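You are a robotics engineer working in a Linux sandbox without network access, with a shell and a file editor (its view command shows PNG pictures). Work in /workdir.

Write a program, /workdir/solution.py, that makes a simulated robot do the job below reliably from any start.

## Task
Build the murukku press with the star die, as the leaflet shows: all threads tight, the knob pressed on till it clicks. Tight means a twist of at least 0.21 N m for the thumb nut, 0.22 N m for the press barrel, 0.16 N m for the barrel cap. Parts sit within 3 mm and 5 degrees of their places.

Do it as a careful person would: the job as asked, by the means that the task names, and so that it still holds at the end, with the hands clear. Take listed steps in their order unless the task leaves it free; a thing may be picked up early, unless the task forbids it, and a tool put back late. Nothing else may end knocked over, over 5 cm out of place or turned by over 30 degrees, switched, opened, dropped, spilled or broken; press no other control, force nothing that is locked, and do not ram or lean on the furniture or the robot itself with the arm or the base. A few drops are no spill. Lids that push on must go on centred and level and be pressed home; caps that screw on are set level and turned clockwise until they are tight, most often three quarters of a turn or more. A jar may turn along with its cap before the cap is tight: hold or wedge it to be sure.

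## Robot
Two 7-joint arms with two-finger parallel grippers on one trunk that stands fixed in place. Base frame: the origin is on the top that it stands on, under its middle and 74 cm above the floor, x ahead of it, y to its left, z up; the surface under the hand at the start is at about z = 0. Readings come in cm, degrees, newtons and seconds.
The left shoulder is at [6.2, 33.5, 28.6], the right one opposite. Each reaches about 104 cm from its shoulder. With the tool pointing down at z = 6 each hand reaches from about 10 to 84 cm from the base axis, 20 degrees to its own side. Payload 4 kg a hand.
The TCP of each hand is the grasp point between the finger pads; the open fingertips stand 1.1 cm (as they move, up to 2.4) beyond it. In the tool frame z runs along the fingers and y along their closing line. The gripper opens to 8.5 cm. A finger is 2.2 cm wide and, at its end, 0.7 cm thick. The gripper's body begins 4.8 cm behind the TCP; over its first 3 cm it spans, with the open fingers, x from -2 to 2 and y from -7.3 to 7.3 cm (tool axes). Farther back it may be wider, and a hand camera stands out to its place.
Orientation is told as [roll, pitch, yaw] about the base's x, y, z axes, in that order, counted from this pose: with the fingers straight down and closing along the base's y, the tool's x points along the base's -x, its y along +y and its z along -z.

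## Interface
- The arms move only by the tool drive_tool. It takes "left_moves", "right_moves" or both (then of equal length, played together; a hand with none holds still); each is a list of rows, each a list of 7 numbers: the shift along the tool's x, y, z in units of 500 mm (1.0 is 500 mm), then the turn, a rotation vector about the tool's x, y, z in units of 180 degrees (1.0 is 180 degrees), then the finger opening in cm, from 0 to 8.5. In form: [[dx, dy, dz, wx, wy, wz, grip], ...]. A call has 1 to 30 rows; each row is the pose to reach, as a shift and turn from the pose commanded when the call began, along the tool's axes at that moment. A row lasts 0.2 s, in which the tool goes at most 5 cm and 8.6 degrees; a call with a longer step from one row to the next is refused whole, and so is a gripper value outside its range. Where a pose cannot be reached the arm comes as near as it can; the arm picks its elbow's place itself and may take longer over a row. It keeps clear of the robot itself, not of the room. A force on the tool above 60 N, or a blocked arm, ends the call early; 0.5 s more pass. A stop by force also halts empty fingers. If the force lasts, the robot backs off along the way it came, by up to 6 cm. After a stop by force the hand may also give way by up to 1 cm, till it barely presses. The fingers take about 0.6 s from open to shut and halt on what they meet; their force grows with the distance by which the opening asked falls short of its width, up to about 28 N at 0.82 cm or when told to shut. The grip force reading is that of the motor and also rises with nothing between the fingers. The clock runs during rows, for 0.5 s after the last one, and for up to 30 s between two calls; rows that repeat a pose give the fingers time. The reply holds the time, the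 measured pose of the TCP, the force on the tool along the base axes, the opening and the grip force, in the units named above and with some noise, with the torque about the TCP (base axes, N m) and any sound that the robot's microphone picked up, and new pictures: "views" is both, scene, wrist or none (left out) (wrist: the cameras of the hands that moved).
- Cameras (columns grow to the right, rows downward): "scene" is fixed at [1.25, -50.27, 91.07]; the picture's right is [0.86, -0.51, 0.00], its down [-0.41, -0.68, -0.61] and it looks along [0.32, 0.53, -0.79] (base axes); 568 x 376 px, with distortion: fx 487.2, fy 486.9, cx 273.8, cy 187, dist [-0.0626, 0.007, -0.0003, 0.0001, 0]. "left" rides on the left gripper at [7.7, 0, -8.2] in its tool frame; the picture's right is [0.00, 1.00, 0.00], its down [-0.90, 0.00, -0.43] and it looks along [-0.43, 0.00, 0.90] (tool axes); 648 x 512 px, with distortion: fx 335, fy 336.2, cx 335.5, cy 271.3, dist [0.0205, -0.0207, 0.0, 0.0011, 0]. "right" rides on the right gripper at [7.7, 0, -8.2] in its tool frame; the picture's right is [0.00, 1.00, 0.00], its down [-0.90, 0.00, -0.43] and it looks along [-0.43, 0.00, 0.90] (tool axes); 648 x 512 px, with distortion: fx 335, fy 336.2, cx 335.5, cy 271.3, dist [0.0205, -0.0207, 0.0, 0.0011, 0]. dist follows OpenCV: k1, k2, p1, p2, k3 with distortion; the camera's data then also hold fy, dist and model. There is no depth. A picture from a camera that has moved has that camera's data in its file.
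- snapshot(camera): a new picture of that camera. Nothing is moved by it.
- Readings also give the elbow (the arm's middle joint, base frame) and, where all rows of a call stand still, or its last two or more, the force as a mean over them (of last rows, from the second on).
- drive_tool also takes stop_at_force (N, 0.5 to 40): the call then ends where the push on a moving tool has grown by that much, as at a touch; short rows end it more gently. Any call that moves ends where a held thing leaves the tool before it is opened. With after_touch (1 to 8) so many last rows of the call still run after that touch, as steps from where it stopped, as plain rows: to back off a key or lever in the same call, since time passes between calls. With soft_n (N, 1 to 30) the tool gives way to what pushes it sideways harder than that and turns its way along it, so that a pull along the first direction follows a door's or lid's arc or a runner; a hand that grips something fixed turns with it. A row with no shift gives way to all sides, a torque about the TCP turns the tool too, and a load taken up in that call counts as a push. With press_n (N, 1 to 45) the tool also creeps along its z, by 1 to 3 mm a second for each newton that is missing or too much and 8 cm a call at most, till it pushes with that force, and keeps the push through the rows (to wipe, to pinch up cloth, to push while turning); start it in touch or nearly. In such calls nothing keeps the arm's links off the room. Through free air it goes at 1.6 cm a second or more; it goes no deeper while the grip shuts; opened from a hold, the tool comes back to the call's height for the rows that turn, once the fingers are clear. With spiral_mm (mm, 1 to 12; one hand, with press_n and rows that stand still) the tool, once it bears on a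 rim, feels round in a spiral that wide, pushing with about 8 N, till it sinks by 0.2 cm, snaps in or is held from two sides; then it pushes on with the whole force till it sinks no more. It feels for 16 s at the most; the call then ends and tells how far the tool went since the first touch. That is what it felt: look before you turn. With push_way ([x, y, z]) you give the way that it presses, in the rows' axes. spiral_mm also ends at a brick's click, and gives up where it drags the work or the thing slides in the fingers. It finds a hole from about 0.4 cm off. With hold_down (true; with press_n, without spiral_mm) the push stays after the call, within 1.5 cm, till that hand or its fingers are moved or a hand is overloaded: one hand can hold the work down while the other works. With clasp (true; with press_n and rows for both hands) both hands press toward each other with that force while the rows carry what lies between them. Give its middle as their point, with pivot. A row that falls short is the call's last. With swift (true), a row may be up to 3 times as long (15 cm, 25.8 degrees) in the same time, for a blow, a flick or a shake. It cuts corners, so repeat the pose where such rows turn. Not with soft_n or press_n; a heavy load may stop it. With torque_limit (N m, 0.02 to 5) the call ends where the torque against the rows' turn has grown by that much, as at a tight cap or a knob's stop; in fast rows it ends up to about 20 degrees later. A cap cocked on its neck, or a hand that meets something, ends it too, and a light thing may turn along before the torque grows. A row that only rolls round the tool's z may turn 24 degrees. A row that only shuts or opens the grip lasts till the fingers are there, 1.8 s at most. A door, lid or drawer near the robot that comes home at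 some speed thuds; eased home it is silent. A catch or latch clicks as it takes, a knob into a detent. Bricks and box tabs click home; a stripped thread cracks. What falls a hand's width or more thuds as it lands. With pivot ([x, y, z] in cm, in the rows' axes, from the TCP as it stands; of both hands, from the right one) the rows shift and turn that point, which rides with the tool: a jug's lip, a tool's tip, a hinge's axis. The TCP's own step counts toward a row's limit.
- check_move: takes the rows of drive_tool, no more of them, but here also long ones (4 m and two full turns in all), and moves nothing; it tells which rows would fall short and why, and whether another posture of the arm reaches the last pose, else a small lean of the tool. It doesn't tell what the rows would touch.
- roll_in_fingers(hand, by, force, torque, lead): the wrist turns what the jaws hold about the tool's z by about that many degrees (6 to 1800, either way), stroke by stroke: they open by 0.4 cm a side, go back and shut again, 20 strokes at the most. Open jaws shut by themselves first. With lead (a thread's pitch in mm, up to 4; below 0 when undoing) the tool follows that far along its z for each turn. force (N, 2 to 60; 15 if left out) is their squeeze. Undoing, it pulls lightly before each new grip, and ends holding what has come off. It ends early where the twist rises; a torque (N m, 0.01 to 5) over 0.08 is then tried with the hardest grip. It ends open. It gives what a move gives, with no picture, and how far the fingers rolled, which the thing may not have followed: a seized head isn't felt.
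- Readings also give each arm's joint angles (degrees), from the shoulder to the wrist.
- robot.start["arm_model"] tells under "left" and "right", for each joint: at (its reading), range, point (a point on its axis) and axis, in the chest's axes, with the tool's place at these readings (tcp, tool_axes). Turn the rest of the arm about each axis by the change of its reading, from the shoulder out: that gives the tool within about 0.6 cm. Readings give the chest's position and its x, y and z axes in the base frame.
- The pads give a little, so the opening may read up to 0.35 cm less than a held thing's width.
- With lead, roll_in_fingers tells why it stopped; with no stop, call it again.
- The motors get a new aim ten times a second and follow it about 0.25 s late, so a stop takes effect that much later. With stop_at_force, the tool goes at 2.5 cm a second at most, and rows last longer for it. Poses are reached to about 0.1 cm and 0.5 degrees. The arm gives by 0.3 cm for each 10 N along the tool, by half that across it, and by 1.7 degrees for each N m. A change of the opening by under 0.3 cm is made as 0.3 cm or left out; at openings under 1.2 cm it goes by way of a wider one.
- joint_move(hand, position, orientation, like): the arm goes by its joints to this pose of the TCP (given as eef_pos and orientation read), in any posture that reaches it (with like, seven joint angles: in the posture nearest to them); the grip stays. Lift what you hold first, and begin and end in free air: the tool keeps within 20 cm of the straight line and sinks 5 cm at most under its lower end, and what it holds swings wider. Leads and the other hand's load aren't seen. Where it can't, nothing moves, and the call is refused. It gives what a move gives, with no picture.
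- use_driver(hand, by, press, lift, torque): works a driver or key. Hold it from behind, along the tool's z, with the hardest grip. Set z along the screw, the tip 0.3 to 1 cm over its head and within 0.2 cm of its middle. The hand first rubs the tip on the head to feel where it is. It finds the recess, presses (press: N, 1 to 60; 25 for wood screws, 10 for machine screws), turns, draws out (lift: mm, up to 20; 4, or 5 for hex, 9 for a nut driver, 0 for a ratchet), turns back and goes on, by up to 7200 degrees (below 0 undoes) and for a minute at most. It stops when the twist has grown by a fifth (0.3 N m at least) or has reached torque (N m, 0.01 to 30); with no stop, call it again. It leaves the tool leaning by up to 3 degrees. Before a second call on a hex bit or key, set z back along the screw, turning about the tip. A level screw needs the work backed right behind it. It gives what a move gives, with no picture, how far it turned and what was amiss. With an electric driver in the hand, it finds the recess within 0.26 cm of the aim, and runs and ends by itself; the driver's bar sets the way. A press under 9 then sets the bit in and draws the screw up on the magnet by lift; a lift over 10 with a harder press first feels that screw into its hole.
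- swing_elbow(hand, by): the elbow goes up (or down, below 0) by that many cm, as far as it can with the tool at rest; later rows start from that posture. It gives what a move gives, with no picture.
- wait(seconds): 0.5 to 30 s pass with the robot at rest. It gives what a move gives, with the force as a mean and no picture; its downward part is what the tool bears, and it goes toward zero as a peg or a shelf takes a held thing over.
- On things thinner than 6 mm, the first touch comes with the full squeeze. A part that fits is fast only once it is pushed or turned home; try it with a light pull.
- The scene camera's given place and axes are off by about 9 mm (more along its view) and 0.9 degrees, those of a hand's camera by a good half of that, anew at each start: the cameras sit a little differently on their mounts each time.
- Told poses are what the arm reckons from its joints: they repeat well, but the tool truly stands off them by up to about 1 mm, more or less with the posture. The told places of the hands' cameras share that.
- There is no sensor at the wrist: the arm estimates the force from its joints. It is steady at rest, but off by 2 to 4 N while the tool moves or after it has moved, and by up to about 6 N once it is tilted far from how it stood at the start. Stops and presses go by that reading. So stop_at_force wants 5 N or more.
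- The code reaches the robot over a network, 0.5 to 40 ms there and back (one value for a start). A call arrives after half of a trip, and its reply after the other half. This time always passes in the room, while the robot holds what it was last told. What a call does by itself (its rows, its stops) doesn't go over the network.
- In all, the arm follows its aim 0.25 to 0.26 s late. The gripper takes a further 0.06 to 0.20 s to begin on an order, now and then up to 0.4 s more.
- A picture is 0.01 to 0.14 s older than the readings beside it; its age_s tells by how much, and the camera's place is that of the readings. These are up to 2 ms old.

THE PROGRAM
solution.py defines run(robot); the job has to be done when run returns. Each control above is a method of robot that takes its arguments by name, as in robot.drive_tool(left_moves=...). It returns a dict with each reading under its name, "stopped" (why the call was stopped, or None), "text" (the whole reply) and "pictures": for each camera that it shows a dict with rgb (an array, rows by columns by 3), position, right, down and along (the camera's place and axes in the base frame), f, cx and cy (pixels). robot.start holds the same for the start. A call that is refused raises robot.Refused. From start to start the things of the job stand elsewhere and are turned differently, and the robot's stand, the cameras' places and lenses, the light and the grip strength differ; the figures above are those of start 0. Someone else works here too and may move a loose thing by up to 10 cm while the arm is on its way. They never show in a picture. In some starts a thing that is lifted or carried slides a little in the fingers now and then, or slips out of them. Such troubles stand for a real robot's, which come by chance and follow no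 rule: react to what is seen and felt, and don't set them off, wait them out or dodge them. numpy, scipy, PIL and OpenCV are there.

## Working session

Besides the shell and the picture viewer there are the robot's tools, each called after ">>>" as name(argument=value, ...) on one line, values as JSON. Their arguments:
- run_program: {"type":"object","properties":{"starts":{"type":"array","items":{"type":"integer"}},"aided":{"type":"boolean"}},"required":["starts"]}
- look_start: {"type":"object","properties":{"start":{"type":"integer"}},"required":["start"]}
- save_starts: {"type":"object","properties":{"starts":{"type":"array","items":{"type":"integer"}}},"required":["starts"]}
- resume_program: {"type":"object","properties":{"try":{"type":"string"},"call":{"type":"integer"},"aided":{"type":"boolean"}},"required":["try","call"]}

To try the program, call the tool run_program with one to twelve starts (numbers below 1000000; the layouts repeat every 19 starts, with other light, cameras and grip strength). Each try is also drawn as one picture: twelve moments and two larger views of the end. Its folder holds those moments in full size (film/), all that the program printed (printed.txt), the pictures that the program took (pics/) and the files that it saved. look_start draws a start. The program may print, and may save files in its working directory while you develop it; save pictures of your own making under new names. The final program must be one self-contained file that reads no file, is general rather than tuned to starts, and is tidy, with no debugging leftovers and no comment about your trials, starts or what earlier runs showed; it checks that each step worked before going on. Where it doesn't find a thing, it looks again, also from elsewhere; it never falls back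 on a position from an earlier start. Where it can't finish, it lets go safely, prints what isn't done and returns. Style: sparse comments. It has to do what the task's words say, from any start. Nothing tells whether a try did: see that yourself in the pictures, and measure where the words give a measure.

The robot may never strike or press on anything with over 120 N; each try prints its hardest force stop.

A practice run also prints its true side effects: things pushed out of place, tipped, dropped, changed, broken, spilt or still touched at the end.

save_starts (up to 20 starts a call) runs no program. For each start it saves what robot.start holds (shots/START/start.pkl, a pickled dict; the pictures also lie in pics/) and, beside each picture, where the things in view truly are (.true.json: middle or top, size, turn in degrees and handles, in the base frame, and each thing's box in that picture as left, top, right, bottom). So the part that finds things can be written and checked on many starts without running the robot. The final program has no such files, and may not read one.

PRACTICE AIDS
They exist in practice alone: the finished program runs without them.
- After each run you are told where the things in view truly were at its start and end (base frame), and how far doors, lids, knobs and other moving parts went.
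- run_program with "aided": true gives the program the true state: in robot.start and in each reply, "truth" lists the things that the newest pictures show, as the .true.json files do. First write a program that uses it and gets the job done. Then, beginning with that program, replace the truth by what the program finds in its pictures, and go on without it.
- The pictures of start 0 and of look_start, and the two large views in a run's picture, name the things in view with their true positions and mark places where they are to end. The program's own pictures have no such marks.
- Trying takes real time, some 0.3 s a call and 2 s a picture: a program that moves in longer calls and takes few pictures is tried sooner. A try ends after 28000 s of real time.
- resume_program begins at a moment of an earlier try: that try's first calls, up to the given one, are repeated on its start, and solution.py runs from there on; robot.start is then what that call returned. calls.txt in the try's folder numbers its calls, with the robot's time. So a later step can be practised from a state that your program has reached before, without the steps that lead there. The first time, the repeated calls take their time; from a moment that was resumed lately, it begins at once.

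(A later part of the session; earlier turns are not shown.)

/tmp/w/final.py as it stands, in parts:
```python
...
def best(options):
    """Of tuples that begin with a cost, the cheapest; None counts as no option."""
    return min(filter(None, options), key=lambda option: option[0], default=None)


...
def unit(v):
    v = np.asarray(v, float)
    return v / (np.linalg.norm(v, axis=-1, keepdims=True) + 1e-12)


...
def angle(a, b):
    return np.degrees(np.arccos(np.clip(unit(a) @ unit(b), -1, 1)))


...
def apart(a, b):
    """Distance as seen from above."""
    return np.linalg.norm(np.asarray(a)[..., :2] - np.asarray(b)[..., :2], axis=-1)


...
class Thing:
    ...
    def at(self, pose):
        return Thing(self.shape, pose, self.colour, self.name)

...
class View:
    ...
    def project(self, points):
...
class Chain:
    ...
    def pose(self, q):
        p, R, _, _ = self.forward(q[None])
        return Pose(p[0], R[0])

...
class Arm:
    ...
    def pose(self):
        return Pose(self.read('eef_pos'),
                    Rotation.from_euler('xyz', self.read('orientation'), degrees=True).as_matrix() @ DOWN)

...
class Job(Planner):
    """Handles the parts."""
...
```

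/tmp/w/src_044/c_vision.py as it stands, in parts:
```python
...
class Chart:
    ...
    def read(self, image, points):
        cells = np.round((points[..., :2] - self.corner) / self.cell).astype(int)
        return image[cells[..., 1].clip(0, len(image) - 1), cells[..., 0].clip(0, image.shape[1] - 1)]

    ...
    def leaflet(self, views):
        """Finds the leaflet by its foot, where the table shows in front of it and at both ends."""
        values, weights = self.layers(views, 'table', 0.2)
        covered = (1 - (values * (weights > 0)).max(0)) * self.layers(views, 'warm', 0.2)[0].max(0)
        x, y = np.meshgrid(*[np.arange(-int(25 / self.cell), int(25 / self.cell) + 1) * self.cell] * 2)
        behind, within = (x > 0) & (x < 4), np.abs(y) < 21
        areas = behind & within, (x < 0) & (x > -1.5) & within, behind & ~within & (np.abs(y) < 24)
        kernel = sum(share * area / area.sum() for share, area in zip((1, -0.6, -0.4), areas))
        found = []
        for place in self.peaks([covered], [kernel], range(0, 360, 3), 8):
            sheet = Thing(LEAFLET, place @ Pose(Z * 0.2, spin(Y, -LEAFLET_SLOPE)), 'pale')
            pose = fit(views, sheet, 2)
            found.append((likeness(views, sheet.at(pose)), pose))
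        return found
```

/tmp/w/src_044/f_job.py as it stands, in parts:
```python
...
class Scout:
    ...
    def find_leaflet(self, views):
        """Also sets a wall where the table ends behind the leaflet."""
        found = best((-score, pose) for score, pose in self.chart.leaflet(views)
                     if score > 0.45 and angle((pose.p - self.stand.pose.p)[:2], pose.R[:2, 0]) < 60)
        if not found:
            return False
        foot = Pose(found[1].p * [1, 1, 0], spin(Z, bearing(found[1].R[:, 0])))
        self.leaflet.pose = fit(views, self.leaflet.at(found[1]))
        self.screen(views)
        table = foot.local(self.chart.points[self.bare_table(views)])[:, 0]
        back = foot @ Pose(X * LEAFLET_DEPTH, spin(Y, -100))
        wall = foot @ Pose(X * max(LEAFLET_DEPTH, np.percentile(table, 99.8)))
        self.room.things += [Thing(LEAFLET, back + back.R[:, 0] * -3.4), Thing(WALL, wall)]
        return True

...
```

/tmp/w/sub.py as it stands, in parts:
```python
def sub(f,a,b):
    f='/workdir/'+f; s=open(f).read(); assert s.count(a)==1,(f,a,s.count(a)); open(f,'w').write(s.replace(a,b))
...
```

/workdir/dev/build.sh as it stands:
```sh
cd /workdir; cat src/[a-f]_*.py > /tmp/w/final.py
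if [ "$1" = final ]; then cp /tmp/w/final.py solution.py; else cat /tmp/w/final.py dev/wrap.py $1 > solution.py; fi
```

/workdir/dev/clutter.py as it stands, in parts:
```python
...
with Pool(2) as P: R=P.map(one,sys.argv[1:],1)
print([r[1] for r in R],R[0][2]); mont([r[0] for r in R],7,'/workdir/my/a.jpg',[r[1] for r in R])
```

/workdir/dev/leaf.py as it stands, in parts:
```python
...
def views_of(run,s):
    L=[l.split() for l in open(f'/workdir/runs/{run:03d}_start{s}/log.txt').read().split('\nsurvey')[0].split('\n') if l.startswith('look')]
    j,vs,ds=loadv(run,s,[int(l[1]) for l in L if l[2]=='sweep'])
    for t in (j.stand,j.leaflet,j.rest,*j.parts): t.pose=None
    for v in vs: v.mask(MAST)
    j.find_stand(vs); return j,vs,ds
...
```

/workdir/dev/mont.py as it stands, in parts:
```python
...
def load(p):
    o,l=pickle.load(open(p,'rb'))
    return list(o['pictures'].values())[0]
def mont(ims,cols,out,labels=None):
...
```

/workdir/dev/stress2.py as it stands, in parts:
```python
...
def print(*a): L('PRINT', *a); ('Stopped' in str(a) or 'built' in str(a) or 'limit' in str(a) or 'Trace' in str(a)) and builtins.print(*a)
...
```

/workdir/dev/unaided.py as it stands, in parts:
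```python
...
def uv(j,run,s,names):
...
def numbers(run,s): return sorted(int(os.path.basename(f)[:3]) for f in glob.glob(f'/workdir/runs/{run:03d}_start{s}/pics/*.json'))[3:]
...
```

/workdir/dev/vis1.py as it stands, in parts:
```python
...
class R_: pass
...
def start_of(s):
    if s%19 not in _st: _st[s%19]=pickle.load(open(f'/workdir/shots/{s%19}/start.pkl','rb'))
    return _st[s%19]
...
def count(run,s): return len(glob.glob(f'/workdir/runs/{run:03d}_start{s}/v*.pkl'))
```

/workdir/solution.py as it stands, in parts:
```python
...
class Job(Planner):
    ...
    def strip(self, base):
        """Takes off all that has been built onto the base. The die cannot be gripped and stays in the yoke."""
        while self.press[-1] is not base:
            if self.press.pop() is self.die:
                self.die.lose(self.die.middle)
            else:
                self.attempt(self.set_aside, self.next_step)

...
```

```bash
cd /workdir; export OMP_NUM_THREADS=1 OPENBLAS_NUM_THREADS=1; python3 - <<'E'
exec(open('/workdir/dev/sub.py').read())
sub('src/f_job.py',"""        found = best((-score, pose) for score, pose in self.chart.leaflet(views)
                     if score > 0.45 and angle((pose.p - self.stand.pose.p)[:2], pose.R[:2, 0]) < 60)
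""","""        stand = self.stand.pose.p
        found = best((apart(pose.p, stand) / 100 - score, pose) for score, pose in self.chart.leaflet(views)
                     if score > 0.45 and apart(pose.p, stand) < 50 and angle((pose.p - stand)[:2], pose.R[:2, 0]) < 70)
""")
sub('src/f_job.py','''"""Also sets a wall where the table ends behind the leaflet."""''','''"""It faces the stand from near by. Also sets a wall where the table ends behind it."""''')
sub('src/c_vision.py',"range(0, 360, 3), 8):","range(0, 360, 3), 16):")
E
cat > /tmp/w/leaf2.py <<'E'
exec(open('/workdir/dev/leaf.py').read().split("def one")[0])
import json
def one(a):
    run,s=map(int,a.split(':')); j,vs,ds=views_of(run,s)
    T=[t for f in glob.glob(f'/workdir/shots/{s%19}/pics/*.true.json') for t in json.load(open(f))['things'] if 'leaf' in t['name']][0]
    ok=j.find_leaflet(vs); P=j.leaflet.pose
    return (a,round(float(apart(P.p+unit(P.R[:,0]*[1,1,0])*9.6,T['centre'])),1) if ok else 99)
with Pool(2) as P: R=P.map(one,sys.argv[1:],1)
print(len(R),[r for r in R if r[1]>0.6],max(r[1] for r in R))
E
time python3 /tmp/w/leaf2.py 44:{132..143} 33:{92..103} 28:{80..91} 24:{68..79} 42:{116..127}
```

```text
60 [('28:89', 0.7), ('28:90', 1.1), ('24:68', 0.7), ('42:120', 0.7)] 1.1
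real	3m31.984s
user	6m50.408s
sys	0m1.600s
```

```bash
cd /workdir; export OMP_NUM_THREADS=1 OPENBLAS_NUM_THREADS=1
bash dev/build.sh final; python3 - <<'E'
import ast,re,collections
src=open('/workdir/solution.py').read(); T=ast.parse(src)
print('lines',src.count('\n'),'long',[i+1 for i,l in enumerate(src.split('\n')) if len(l)>120])
words=collections.Counter(re.findall(r'[A-Za-z_]\w*',src))
defs=set()
for n in ast.walk(T):
    if isinstance(n,(ast.FunctionDef,ast.ClassDef)): defs.add(n.name)
    if isinstance(n,ast.Name) and isinstance(n.ctx,ast.Store): defs.add(n.id)
    if isinstance(n,ast.Attribute) and isinstance(n.ctx,ast.Store): defs.add(n.attr)
print('once',[d for d in defs if words[d]==1])
for f in ast.walk(T):
    if isinstance(f,ast.FunctionDef):
        st={n.id for n in ast.walk(f) if isinstance(n,ast.Name) and isinstance(n.ctx,ast.Store)}|{a.arg for a in f.args.args}
        ld={n.id for n in ast.walk(f) if isinstance(n,ast.Name) and isinstance(n.ctx,ast.Load)}
        u=st-ld-{'_','self'}
        if u: print('unused in',f.name,u)
print('docstrings',sum(bool(ast.get_docstring(n)) for n in ast.walk(T) if isinstance(n,(ast.FunctionDef,ast.ClassDef,ast.Module))))
print([l.strip() for l in src.split('\n') if '#' in l])
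print(re.findall(r'open\(|pickle|truth|import \w+|print\(.*',src))
E
timeout 300 python3 dev/plan_test.py "[1,15]"; rm -rf /tmp/w/src_045; cp -r src /tmp/w/src_045; md5sum solution.py
```

```text
lines 1870 long []
once ['__matmul__', '__call__', '__add__', 'run']
unused in edges {'eye'}
docstrings 106
['# ---------------------------------------------------------------- geometry', '# ---------------------------------------------------------------- shapes', '# A rounded rim shows only where it is part of the outline.', '# ---------------------------------------------------------------- the press and the room', '# ---------------------------------------------------------------- seeing', '# ---------------------------------------------------------------- arms', '# ---------------------------------------------------------------- ways through the room', '# ---------------------------------------------------------------- the job', '# The collar of an upturned nut has faint edges, so it gets the benefit of the doubt.', "# The barrel's ends look alike, but the cap may take on only one of them."]
['import contextlib', 'import itertools', 'import cv2', 'import numpy', 'import Rotation', "print(f'{step.part.name}: {trouble}')", "print('The press is built.')", "print(f'Stopped: {trouble}. Not fitted: {missing}.')"]
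cap: it meets no thread
1 796 360 50s yoke0:r20/c4.4 ->[31.  2.] rrel90:l0/c1.5 H[45.  3.  5.]2s ->[16. 14.] ->[43. 20.] H[36. -4. 17.]9s | oke 10/16 nut 4/9 die 2/4 rel 33/45 ger 8/16 cap 10/24 nob 4/7
cap: it meets no thread
15 753 349 58s rrel90:r0/c2.5 H[54. -3.  5.]1s cap0:l20/c4.4 ->[ 34. -16.] ->[34. 11.] ->[ 34. -16.] H[54. 24. 17.]16s | oke 2/5 nut 5/11 die 2/5 rel 22/30 ger 8/14 cap 12/25 nob 3/6
78f9964a7aedd723012ad6fd662a8418  solution.py
```

>>> run_program(starts=[144,145,146,147,148,149,150,151,152,153,154,155], aided=false)

```text
start 144: the program ran to its end; ended at 1250 s after 308 calls; force stops 0; side effects: none; picture: runs/045_start144/film.png
truly, at the start (base frame, cm): press yoke middle [23.3, 18.3, 1.1], turned 126.0 degrees; star die middle [49.0, 14.3, 2.9], turned -56.0 degrees; plunger middle [54.1, -8.5, 6.1], turned 180.0 degrees; thumb nut middle [46.9, 0.6, 0.8], turned 175.0 degrees; thumb nut middle [22.8, -10.6, 0.8], turned 85.0 degrees; press barrel middle [43.7, -39.1, 2.4], turned 35.0 degrees; barrel cap middle [27.2, -19.9, 1.1], turned 77.0 degrees; plunger knob middle [43.3, -30.4, 2.0], turned -170.0 degrees; noodle die middle [44.5, 20.9, 2.9], turned -56.0 degrees; die rest middle [46.8, 17.6, 1.3], turned -56.0 degrees; press leaflet middle [68.7, -1.9, 13.3], turned -87.0 degrees
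truly, at the end (base frame, cm): press yoke middle [39.0, -9.9, 7.3], turned 90.0 degrees; plunger middle [39.0, -9.9, 13.7], turned 151.0 degrees; thumb nut middle [39.0, -3.0, 8.1], turned -167.0 degrees; thumb nut middle [39.0, -17.0, 8.1], turned 142.0 degrees; press barrel middle [39.0, -9.9, 11.3], turned -130.0 degrees; barrel cap middle [39.0, -9.9, 15.2], turned -102.0 degrees; plunger knob middle [39.0, -9.9, 20.4], turned -113.0 degrees
The press is built.

start 145: the program ran to its end; ended at 1772 s after 493 calls; force stops 0; side effects: none; picture: runs/045_start145/film.png
truly, at the start (base frame, cm): press yoke middle [26.1, 13.6, 1.1], turned -135.0 degrees; star die middle [52.0, 3.0, 2.9], turned -106.0 degrees; plunger middle [25.2, -23.4, 6.1], turned -32.0 degrees; thumb nut middle [45.7, -22.6, 0.8], turned 110.0 degrees; thumb nut middle [47.0, -4.9, 0.8], turned 155.0 degrees; press barrel middle [52.8, -13.2, 2.4], turned 28.0 degrees; barrel cap middle [15.6, -24.3, 1.1], turned -56.0 degrees; plunger knob middle [28.4, -6.8, 2.0], turned -25.0 degrees; noodle die middle [54.2, 10.7, 2.9], turned -106.0 degrees; die rest middle [53.1, 6.9, 1.3], turned -106.0 degrees; murukku tray middle [55.0, -60.0, 1.1], turned -2.0 degrees; press leaflet middle [69.8, -20.7, 13.3], turned -91.0 degrees
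truly, at the end (base frame, cm): press yoke middle [39.0, -10.0, 7.3], turned 90.0 degrees; plunger middle [39.0, -10.0, 13.7], turned -31.0 degrees; thumb nut middle [39.0, -17.0, 8.1], turned 158.0 degrees; thumb nut middle [39.0, -3.0, 8.1], turned 151.0 degrees; press barrel middle [39.0, -10.0, 11.3], turned -73.0 degrees; barrel cap middle [39.0, -10.0, 15.2], turned -157.0 degrees; plunger knob middle [39.0, -10.0, 20.4], turned -26.0 degrees
star die: stopped (left hand): the held thing left the tool; the commanded pose is now the measured one
cap: stopped (left hand): the held thing left the tool; the commanded pose is now the measured one
cap: stopped (left hand): the held thing left the tool; the commanded pose is now the measured one
cap: it meets no thread
The press is built.

start 146: the program ran to its end; ended at 1095 s after 302 calls; force stops 0; side effects: none; picture: runs/045_start146/film.png
truly, at the start (base frame, cm): press yoke middle [49.3, -4.8, 1.1], turned -97.0 degrees; star die middle [54.8, 10.2, 2.9], turned -88.0 degrees; plunger middle [25.0, -12.4, 6.1], turned 91.0 degrees; thumb nut middle [49.3, -26.9, 0.8], turned -130.0 degrees; thumb nut middle [37.5, 22.6, 0.8], turned 74.0 degrees; press barrel middle [45.9, -40.9, 2.4], turned -94.0 degrees; barrel cap middle [59.8, -35.4, 1.1], turned 7.0 degrees; plunger knob middle [36.4, -34.0, 2.0], turned 46.0 degrees; noodle die middle [54.5, 18.2, 2.9], turned -88.0 degrees; die rest middle [54.7, 14.2, 1.3], turned -88.0 degrees; press leaflet middle [69.5, -7.7, 13.3], turned -91.0 degrees; murukku tray middle [55.0, -60.0, 1.1], turned -2.0 degrees
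truly, at the end (base frame, cm): press yoke middle [39.0, -10.0, 7.3], turned -90.0 degrees; plunger middle [39.0, -10.0, 13.7], turned 122.0 degrees; thumb nut middle [39.0, -3.0, 8.1], turned -86.0 degrees; thumb nut middle [39.0, -17.0, 8.1], turned -17.0 degrees; press barrel middle [39.0, -10.0, 11.3], turned -131.0 degrees; barrel cap middle [39.0, -10.0, 15.2], turned 36.0 degrees; plunger knob middle [39.0, -10.0, 20.4], turned 105.0 degrees
The press is built.

start 147: the program ran to its end; ended at 1088 s after 283 calls; force stops 0; side effects: none; picture: runs/045_start147/film.png
truly, at the start (base frame, cm): press yoke middle [23.9, 14.5, 1.1], turned -90.0 degrees; star die middle [49.2, 15.6, 2.9], turned -67.0 degrees; plunger middle [43.4, -29.3, 6.1], turned 5.0 degrees; thumb nut middle [36.3, 6.8, 0.8], turned 79.0 degrees; thumb nut middle [25.1, -0.5, 0.8], turned -166.0 degrees; press barrel middle [53.7, -7.1, 2.4], turned -58.0 degrees; barrel cap middle [53.4, -22.2, 1.1], turned 58.0 degrees; plunger knob middle [56.8, -36.8, 2.0], turned -149.0 degrees; murukku tray middle [55.0, -60.0, 1.1], turned -2.0 degrees; noodle die middle [46.1, 23.0, 2.9], turned -67.0 degrees; die rest middle [47.7, 19.3, 1.3], turned -67.0 degrees; press leaflet middle [69.9, -9.6, 13.3], turned -91.0 degrees
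truly, at the end (base frame, cm): press yoke middle [39.0, -10.0, 7.3], turned -90.0 degrees; star die middle [39.1, -10.0, 7.3], turned -96.0 degrees; plunger middle [39.1, -10.0, 13.7], turned 37.0 degrees; thumb nut middle [39.0, -17.0, 8.1], turned -143.0 degrees; thumb nut middle [39.0, -3.0, 8.1], turned -168.0 degrees; press barrel middle [39.0, -10.0, 11.3], turned 109.0 degrees; barrel cap middle [39.0, -10.0, 15.2], turned -179.0 degrees; plunger knob middle [39.1, -10.0, 20.4], turned -89.0 degrees
The press is built.

start 148: the program ran to its end; ended at 1783 s after 522 calls; force stops 0; side effects: none; picture: runs/045_start148/film.png
truly, at the start (base frame, cm): press yoke middle [40.6, 12.6, 1.1], turned 161.0 degrees; star die middle [59.2, -14.5, 2.9], turned 178.0 degrees; plunger middle [16.2, 20.2, 6.1], turned -75.0 degrees; thumb nut middle [35.2, -14.5, 0.8], turned 86.0 degrees; thumb nut middle [54.2, 13.5, 0.8], turned 163.0 degrees; press barrel middle [22.3, 0.2, 2.4], turned 73.0 degrees; barrel cap middle [9.2, -22.4, 1.1], turned 16.0 degrees; plunger knob middle [25.0, -16.7, 2.0], turned 164.0 degrees; press leaflet middle [35.4, -35.0, 13.3], turned -180.0 degrees; die rest middle [63.2, -14.6, 1.3], turned 178.0 degrees; noodle die middle [67.2, -14.8, 2.9], turned 178.0 degrees
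truly, at the end (base frame, cm): press yoke middle [35.1, -4.0, 7.3], turned -180.0 degrees; plunger middle [35.0, -4.0, 13.7], turned -135.0 degrees; thumb nut middle [42.0, -4.0, 8.1], turned 52.0 degrees; thumb nut middle [28.0, -4.0, 8.1], turned -118.0 degrees; press barrel middle [35.1, -4.0, 11.3], turned 72.0 degrees; barrel cap middle [35.1, -4.0, 15.2], turned 164.0 degrees; plunger knob middle [35.0, -4.0, 20.4], turned 162.0 degrees; press leaflet middle [35.4, -35.0, 13.3], turned -180.0 degrees
barrel: it does not sit right in the fingers
plunger: stopped (right hand): the held thing left the tool; the commanded pose is now the measured one
cap: it meets no thread
The press is built.

start 149: the program ran to its end; ended at 1195 s after 334 calls; force stops 0; side effects: none; picture: runs/045_start149/film.png
truly, at the start (base frame, cm): press yoke middle [4.8, 13.6, 1.1], turned 141.0 degrees; star die middle [38.5, 30.0, 2.9], turned -90.0 degrees; plunger middle [23.0, -14.3, 6.1], turned -135.0 degrees; thumb nut middle [38.3, 11.3, 0.8], turned -44.0 degrees; thumb nut middle [20.2, 27.5, 0.8], turned 45.0 degrees; press barrel middle [12.7, -2.1, 2.4], turned -167.0 degrees; barrel cap middle [34.9, -6.9, 1.1], turned -64.0 degrees; plunger knob middle [44.6, -18.8, 2.0], turned 131.0 degrees; noodle die middle [38.5, 38.0, 2.9], turned -90.0 degrees; press leaflet middle [54.1, 11.7, 13.3], turned -90.0 degrees; die rest middle [38.5, 34.0, 1.3], turned -90.0 degrees; dough basin middle [40.0, 60.0, 4.1], turned -90.0 degrees
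truly, at the end (base frame, cm): press yoke middle [24.0, 10.0, 7.3], turned 90.0 degrees; plunger middle [24.0, 10.0, 13.7], turned -108.0 degrees; thumb nut middle [24.0, 3.0, 8.1], turned 70.0 degrees; thumb nut middle [24.0, 17.0, 8.1], turned 30.0 degrees; press barrel middle [24.0, 10.0, 11.3], turned 168.0 degrees; barrel cap middle [24.0, 10.0, 15.2], turned 122.0 degrees; plunger knob middle [24.0, 10.0, 20.4], turned -168.0 degrees
The press is built.

start 150: the program ran to its end; ended at 1620 s after 429 calls; force stops 0; side effects: none; picture: runs/045_start150/film.png
truly, at the start (base frame, cm): press yoke middle [5.1, 14.4, 1.1], turned -86.0 degrees; star die middle [29.0, 24.6, 2.9], turned -109.0 degrees; plunger middle [35.6, -19.9, 6.1], turned 70.0 degrees; thumb nut middle [35.3, 2.7, 0.8], turned -152.0 degrees; thumb nut middle [12.9, 22.3, 0.8], turned -36.0 degrees; press barrel middle [33.3, -10.3, 2.4], turned -176.0 degrees; barrel cap middle [8.7, -15.3, 1.1], turned 147.0 degrees; plunger knob middle [21.5, -20.6, 2.0], turned -30.0 degrees; noodle die middle [31.6, 32.1, 2.9], turned -109.0 degrees; die rest middle [30.3, 28.3, 1.3], turned -109.0 degrees; press leaflet middle [53.9, 5.9, 13.3], turned -90.0 degrees; dough basin middle [40.0, 55.0, 4.1], turned -90.0 degrees
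truly, at the end (base frame, cm): press yoke middle [24.0, 5.0, 7.3], turned -90.0 degrees; thumb nut middle [24.0, -2.0, 8.1], turned -133.0 degrees; thumb nut middle [24.0, 12.0, 8.1], turned -128.0 degrees; press barrel middle [24.0, 5.0, 11.3], turned 58.0 degrees; barrel cap middle [24.0, 5.0, 15.2], turned 123.0 degrees; plunger knob middle [24.1, 4.9, 20.4], turned 2.0 degrees
cap: it meets no thread
The press is built.

start 151: the program ran to its end; ended at 1651 s after 432 calls; force stops 0; side effects: none; picture: runs/045_start151/film.png
truly, at the start (base frame, cm): press yoke middle [63.1, -3.1, 1.1], turned -176.0 degrees; star die middle [59.7, -16.1, 2.9], turned -174.0 degrees; plunger middle [24.4, -15.3, 6.1], turned -108.0 degrees; thumb nut middle [19.6, 6.1, 0.8], turned 50.0 degrees; thumb nut middle [47.1, 18.1, 0.8], turned 84.0 degrees; press barrel middle [2.1, -11.7, 2.4], turned 116.0 degrees; barrel cap middle [38.8, -18.4, 1.1], turned 26.0 degrees; plunger knob middle [13.5, -17.2, 2.0], turned -70.0 degrees; press leaflet middle [34.6, -35.0, 13.3], turned 180.0 degrees; die rest middle [63.7, -15.7, 1.3], turned -174.0 degrees; noodle die middle [67.7, -15.3, 2.9], turned -174.0 degrees
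truly, at the end (base frame, cm): press yoke middle [35.0, -4.0, 7.3], turned -180.0 degrees; plunger middle [35.0, -4.1, 13.7], turned -137.0 degrees; thumb nut middle [28.0, -4.0, 8.1], turned 44.0 degrees; thumb nut middle [42.0, -4.0, 8.1], turned 127.0 degrees; press barrel middle [35.0, -4.0, 11.3], turned 107.0 degrees; barrel cap middle [35.0, -4.0, 15.2], turned -153.0 degrees; plunger knob middle [35.0, -4.1, 20.4], turned -38.0 degrees; press leaflet middle [34.6, -35.0, 13.3], turned 180.0 degrees
cap: it meets no thread
The press is built.

start 152: the program ran to its end; ended at 1374 s after 386 calls; force stops 0; side effects: none; picture: runs/045_start152/film.png
truly, at the start (base frame, cm): press yoke middle [30.5, 21.7, 1.1], turned -46.0 degrees; star die middle [53.9, 9.8, 2.9], turned -90.0 degrees; plunger middle [58.6, -43.1, 6.1], turned 67.0 degrees; thumb nut middle [43.5, 16.9, 0.8], turned 69.0 degrees; thumb nut middle [50.5, -2.3, 0.8], turned 18.0 degrees; press barrel middle [53.4, -14.7, 2.4], turned -88.0 degrees; barrel cap middle [29.7, -15.1, 1.1], turned 81.0 degrees; plunger knob middle [41.5, -38.1, 2.0], turned 154.0 degrees; noodle die middle [53.9, 17.8, 2.9], turned -90.0 degrees; die rest middle [53.9, 13.8, 1.3], turned -90.0 degrees; press leaflet middle [68.4, -10.9, 13.3], turned -91.0 degrees; dough basin middle [55.0, 40.0, 4.1], turned -90.0 degrees
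truly, at the end (base frame, cm): press yoke middle [39.0, -10.1, 7.3], turned -90.0 degrees; star die middle [39.0, -10.0, 7.3], turned -62.0 degrees; plunger middle [39.1, -10.0, 13.7], turned 67.0 degrees; thumb nut middle [39.0, -17.0, 8.1], turned -130.0 degrees; thumb nut middle [39.0, -3.0, 8.1], turned 97.0 degrees; press barrel middle [39.0, -10.1, 11.3], turned -133.0 degrees; barrel cap middle [39.0, -10.1, 15.2], turned 19.0 degrees; plunger knob middle [39.0, -10.0, 20.4], turned 154.0 degrees
thumb nut: stopped (left hand): the held thing left the tool; the commanded pose is now the measured one
thumb nut: stopped (left hand): the held thing left the tool; the commanded pose is now the measured one
The press is built.

start 153: the program ran to its end; ended at 1810 s after 487 calls; force stops 0; side effects: none; picture: runs/045_start153/film.png
truly, at the start (base frame, cm): press yoke middle [18.7, 40.5, 1.1], turned -62.0 degrees; star die middle [41.9, 34.2, 2.9], turned -71.0 degrees; plunger middle [25.6, -7.6, 6.1], turned -121.0 degrees; thumb nut middle [19.1, 19.7, 0.8], turned -56.0 degrees; thumb nut middle [39.6, 24.9, 0.8], turned 108.0 degrees; press barrel middle [39.0, 14.7, 2.4], turned 140.0 degrees; barrel cap middle [44.3, -0.6, 1.1], turned 52.0 degrees; plunger knob middle [16.7, 3.3, 2.0], turned 117.0 degrees; noodle die middle [39.3, 41.7, 2.9], turned -71.0 degrees; die rest middle [40.6, 38.0, 1.3], turned -71.0 degrees; dough basin middle [45.0, 70.0, 4.1], turned -90.0 degrees; press leaflet middle [60.0, 28.1, 13.3], turned -90.0 degrees
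truly, at the end (base frame, cm): press yoke middle [29.1, 20.0, 7.3], turned -90.0 degrees; plunger middle [29.1, 20.0, 13.7], turned -120.0 degrees; thumb nut middle [29.0, 13.0, 8.1], turned -36.0 degrees; thumb nut middle [29.0, 27.0, 8.1], turned 108.0 degrees; press barrel middle [29.1, 20.0, 11.3], turned 21.0 degrees; barrel cap middle [29.1, 20.0, 15.2], turned 101.0 degrees; plunger knob middle [29.1, 20.0, 20.4], turned 153.0 degrees
barrel: it slipped from the fingers
cap: it meets no thread
The press is built.

start 154: the program ran to its end; ended at 1642 s after 426 calls; force stops 0; side effects: none; picture: runs/045_start154/film.png
truly, at the start (base frame, cm): press yoke middle [39.0, 42.1, 1.1], turned 29.0 degrees; star die middle [53.5, 40.0, 2.9], turned -90.0 degrees; plunger middle [25.6, 4.1, 6.1], turned 61.0 degrees; thumb nut middle [53.3, 27.1, 0.8], turned 117.0 degrees; thumb nut middle [25.7, 52.6, 0.8], turned -50.0 degrees; press barrel middle [48.1, 12.7, 2.4], turned 170.0 degrees; barrel cap middle [43.7, -2.4, 1.1], turned 39.0 degrees; plunger knob middle [25.4, 22.8, 2.0], turned -122.0 degrees; noodle die middle [53.5, 48.0, 2.9], turned -90.0 degrees; dough basin middle [55.0, 70.0, 4.1], turned -90.0 degrees; die rest middle [53.5, 44.0, 1.3], turned -90.0 degrees; press leaflet middle [69.1, 23.2, 13.3], turned -91.0 degrees
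truly, at the end (base frame, cm): press yoke middle [39.0, 20.0, 7.3], turned -90.0 degrees; plunger middle [39.1, 20.0, 13.7], turned 90.0 degrees; thumb nut middle [39.0, 27.0, 8.1], turned -168.0 degrees; thumb nut middle [39.0, 13.0, 8.1], turned 4.0 degrees; press barrel middle [39.0, 20.0, 11.3], turned 150.0 degrees; barrel cap middle [39.0, 20.0, 15.2], turned -77.0 degrees; plunger knob middle [39.1, 20.0, 20.4], turned -152.0 degrees
cap: it meets no thread
The press is built.

start 155: the program ran to its end; ended at 1191 s after 312 calls; force stops 0; side effects: none; picture: runs/045_start155/film.png
truly, at the start (base frame, cm): press yoke middle [23.8, 12.9, 1.1], turned -177.0 degrees; star die middle [53.6, 7.9, 2.9], turned -79.0 degrees; plunger middle [49.8, -8.9, 6.1], turned -117.0 degrees; thumb nut middle [52.7, -2.3, 0.8], turned 142.0 degrees; thumb nut middle [39.4, 15.9, 0.8], turned 85.0 degrees; press barrel middle [41.0, -27.6, 2.4], turned 28.0 degrees; barrel cap middle [24.2, -6.6, 1.1], turned -76.0 degrees; plunger knob middle [47.2, -38.9, 2.0], turned 59.0 degrees; noodle die middle [52.1, 15.7, 2.9], turned -79.0 degrees; die rest middle [52.8, 11.8, 1.3], turned -79.0 degrees; press leaflet middle [68.5, -16.8, 13.3], turned -90.0 degrees; dough basin middle [55.0, 40.0, 4.1], turned -90.0 degrees
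truly, at the end (base frame, cm): press yoke middle [39.1, -10.0, 7.3], turned -90.0 degrees; plunger middle [39.1, -9.9, 13.7], turned -119.0 degrees; thumb nut middle [39.0, -3.0, 8.1], turned 48.0 degrees; thumb nut middle [39.0, -17.0, 8.1], turned 79.0 degrees; press barrel middle [39.1, -10.0, 11.3], turned 139.0 degrees; barrel cap middle [39.1, -10.0, 15.2], turned -109.0 degrees; plunger knob middle [39.1, -9.9, 20.4], turned 118.0 degrees
The press is built.
```

```bash
cd /workdir; md5sum solution.py; ls runs/045_start145 | head; ls runs/045_start145/pics | tail -4; cat dev/unaided.py; grep -m3 -i "roll_in" runs/045_start145/calls.txt | cut -c1-400; grep -ci "snap\b\|click" runs/045_start145/calls.txt; tail -12 runs/045_start145/calls.txt | cut -c1-260
```

```text
78f9964a7aedd723012ad6fd662a8418  solution.py
calls.txt
film
film.png
pics
printed.txt
solution.py
522_right.json
522_right.png
537_right.json
537_right.png
"""views from an un-aided run's pics/: job_of(run,start,stand_xy,yaw,done) ; uv(j,run,start,names)"""
exec(open('/workdir/dev/vis1.py').read())
import json
CAM=np.array([[0,1,0],[-np.cos(np.radians(25.5)),0,-np.sin(np.radians(25.5))],[-np.sin(np.radians(25.5)),0,np.cos(np.radians(25.5))]]).T
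def uv(j,run,s,names):
    out=[]
    for n in names:
        f=glob.glob(f'/workdir/runs/{run:03d}_start{s}/pics/{n:03d}_[lr]*.json')[0]; pic=json.load(open(f)); pic['rgb']=cv2.imread(f[:-4]+'png')[...,::-1].copy()
        side='left' if 'left' in f else 'right'; arm=j.arms[HANDS.index(side)]
        R=Rotation.from_matrix(np.column_stack([pic['right'],pic['down'],pic['along']])).as_matrix()@CAM.T
        j.readings[side+'_eef_pos']=np.array(pic['position'])-R@CAMERA_MOUNT
        j.readings[side+'_orientation']=Rotation.from_matrix(R@DOWN).as_euler('xyz',degrees=True); j.readings[side+'_finger_gap']=8.5
        v=View(pic,arm,np.array([[*each.column.pose.p[:2],z,5] for each in j.arms for z in range(2,33,4)])); j.screen([v]); out.append(v)
    return out
def numbers(run,s): return sorted(int(os.path.basename(f)[:3]) for f in glob.glob(f'/workdir/runs/{run:03d}_start{s}/pics/*.json'))[3:]
def job_of(run,s,done):
    r=R_(); r.start=start_of(s); j=Job(r); ns=numbers(run,s); vs=uv(j,run,s,ns[:6])
    j.find_stand(vs); j.find_leaflet(vs)
    vs+=[v for v in uv(j,run,s,ns[6:12]) if abs(v.tool.p[2]-21)<.3]
    for a in j.arms: a.parking=j.choose_parking(a)
    j.take_stock(vs)
    for st in j.steps[:done]:
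        st.part.pose=st.seat(st.home); st.fastened=st.fastens; j.press.append(st.part)
    return j
def parts_of(views,thing,others):
    edges, coloured, area = [], 0, 1
    skin, normals = thing.pose(thing.shape.cloud + thing.shape.normals * 0.05), thing.shape.normals @ thing.pose.R.T
    for view in views:
        found = view.edges(thing, others, 3)
        if found:
            edges += list(found[3] * ramp(np.abs(found[2]), 2, 0.8))
            facing = (unit(view.camera.p - skin) * normals).sum(1) ** 2 * view.visible(skin, [thing, *others])
            coloured += facing @ view.sample(view.colours[thing.colour], view.project(skin))
            area += facing.sum()
    return round(sum(edges) / (len(edges) + 4),2), round(coloured / area,2), len(edges)
84 267.4 s roll_in_fingers
87 327.1 s roll_in_fingers
90 386.8 s roll_in_fingers
0
482 1752.5 s drive_tool
483 1755.3 s drive_tool
484 1757.6 s drive_tool
485 1759.9 s drive_tool
486 1761.0 s drive_tool
487 1762.4 s drive_tool
488 1763.5 s drive_tool
489 1764.4 s drive_tool
490 1765.4 s wait
491 1765.4 s snapshot
492 1768.6 s joint_move
493 1771.7 s joint_move
```

```bash
cd /workdir; export OMP_NUM_THREADS=1 OPENBLAS_NUM_THREADS=1; cat > /tmp/w/dies45.py <<'E'
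exec(open('/workdir/dev/unaided.py').read())
ST={1:(29,20),2:(39,20),8:(29,-10),9:(29,20),10:(34,-15),15:(35,-4),16:(24,10),17:(24,5),18:(35,-4)}
A=[];B=[];labs=[]
for s in range(144,156):
    r=R_(); r.start=start_of(s); j=Job(r); c=np.array([*ST.get(s%19,(39,-10)),0.]); ns=numbers(45,s); vs=uv(j,45,s,ns)
    d=[(n,v) for n,v in zip(ns,vs) if apart(v.tool.p,c)<1 and 14.2<v.tool.p[2]<14.7]
    def cut(v,at,h):
        im=cv2.copyMakeBorder(v.picture['rgb'][...,::-1],h,h,h,h,0); x,y=v.project(at[None])[0].astype(int)
        return cv2.resize(im[y:y+2*h,x:x+2*h],(230,230))
    A.append(cut(d[-1][1],c+Z*7.6,80)); B.append(cut(vs[-1],c+Z*15,150)); labs.append(str(s))
mont(A+B,6,'/workdir/my/a.jpg',labs+labs)
E
python3 /tmp/w/dies45.py
```

```text
(no output)
```

View /workdir/my/a.jpg

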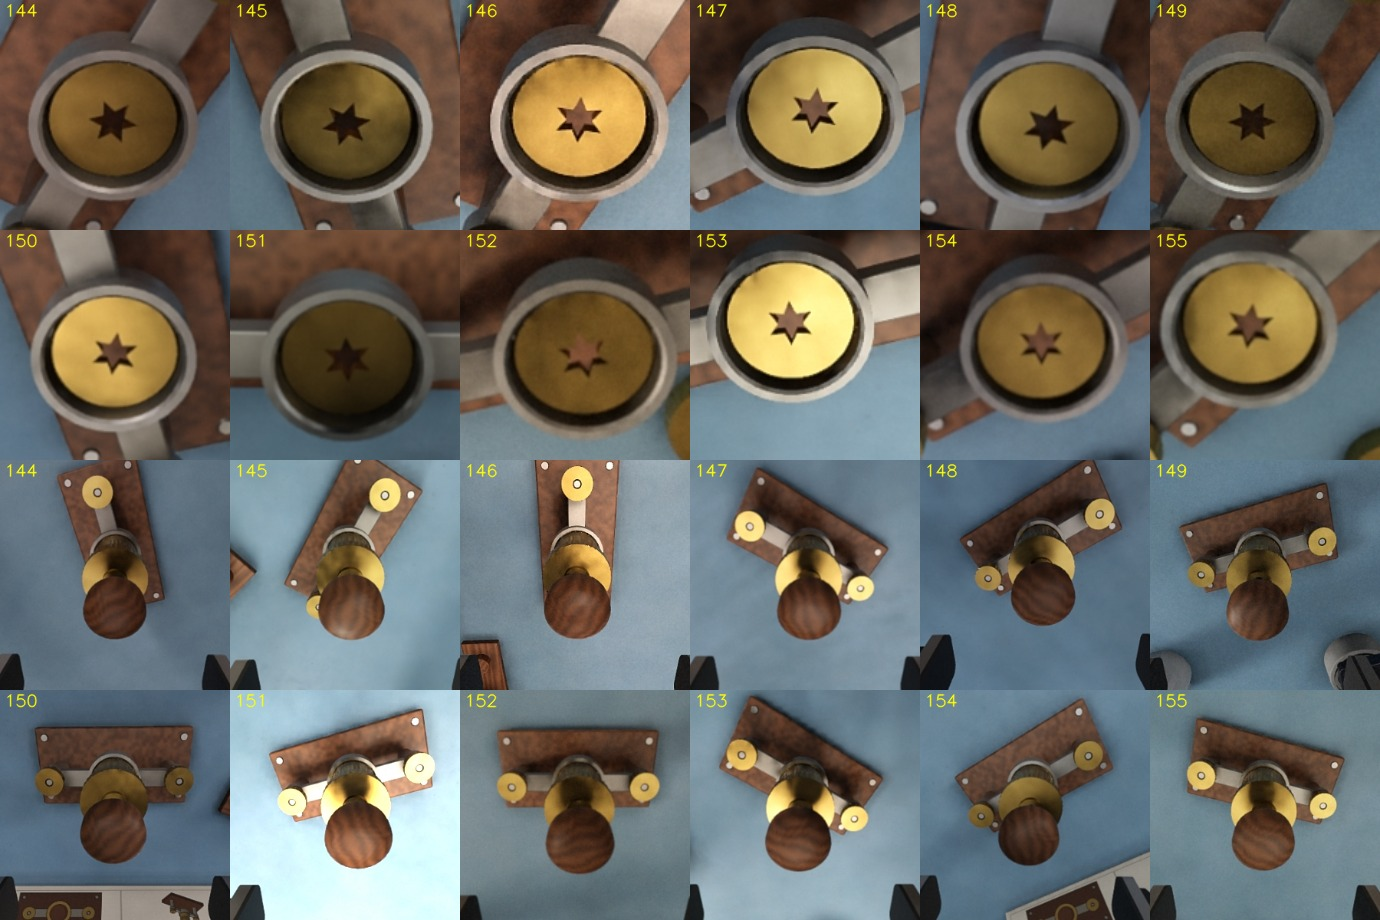

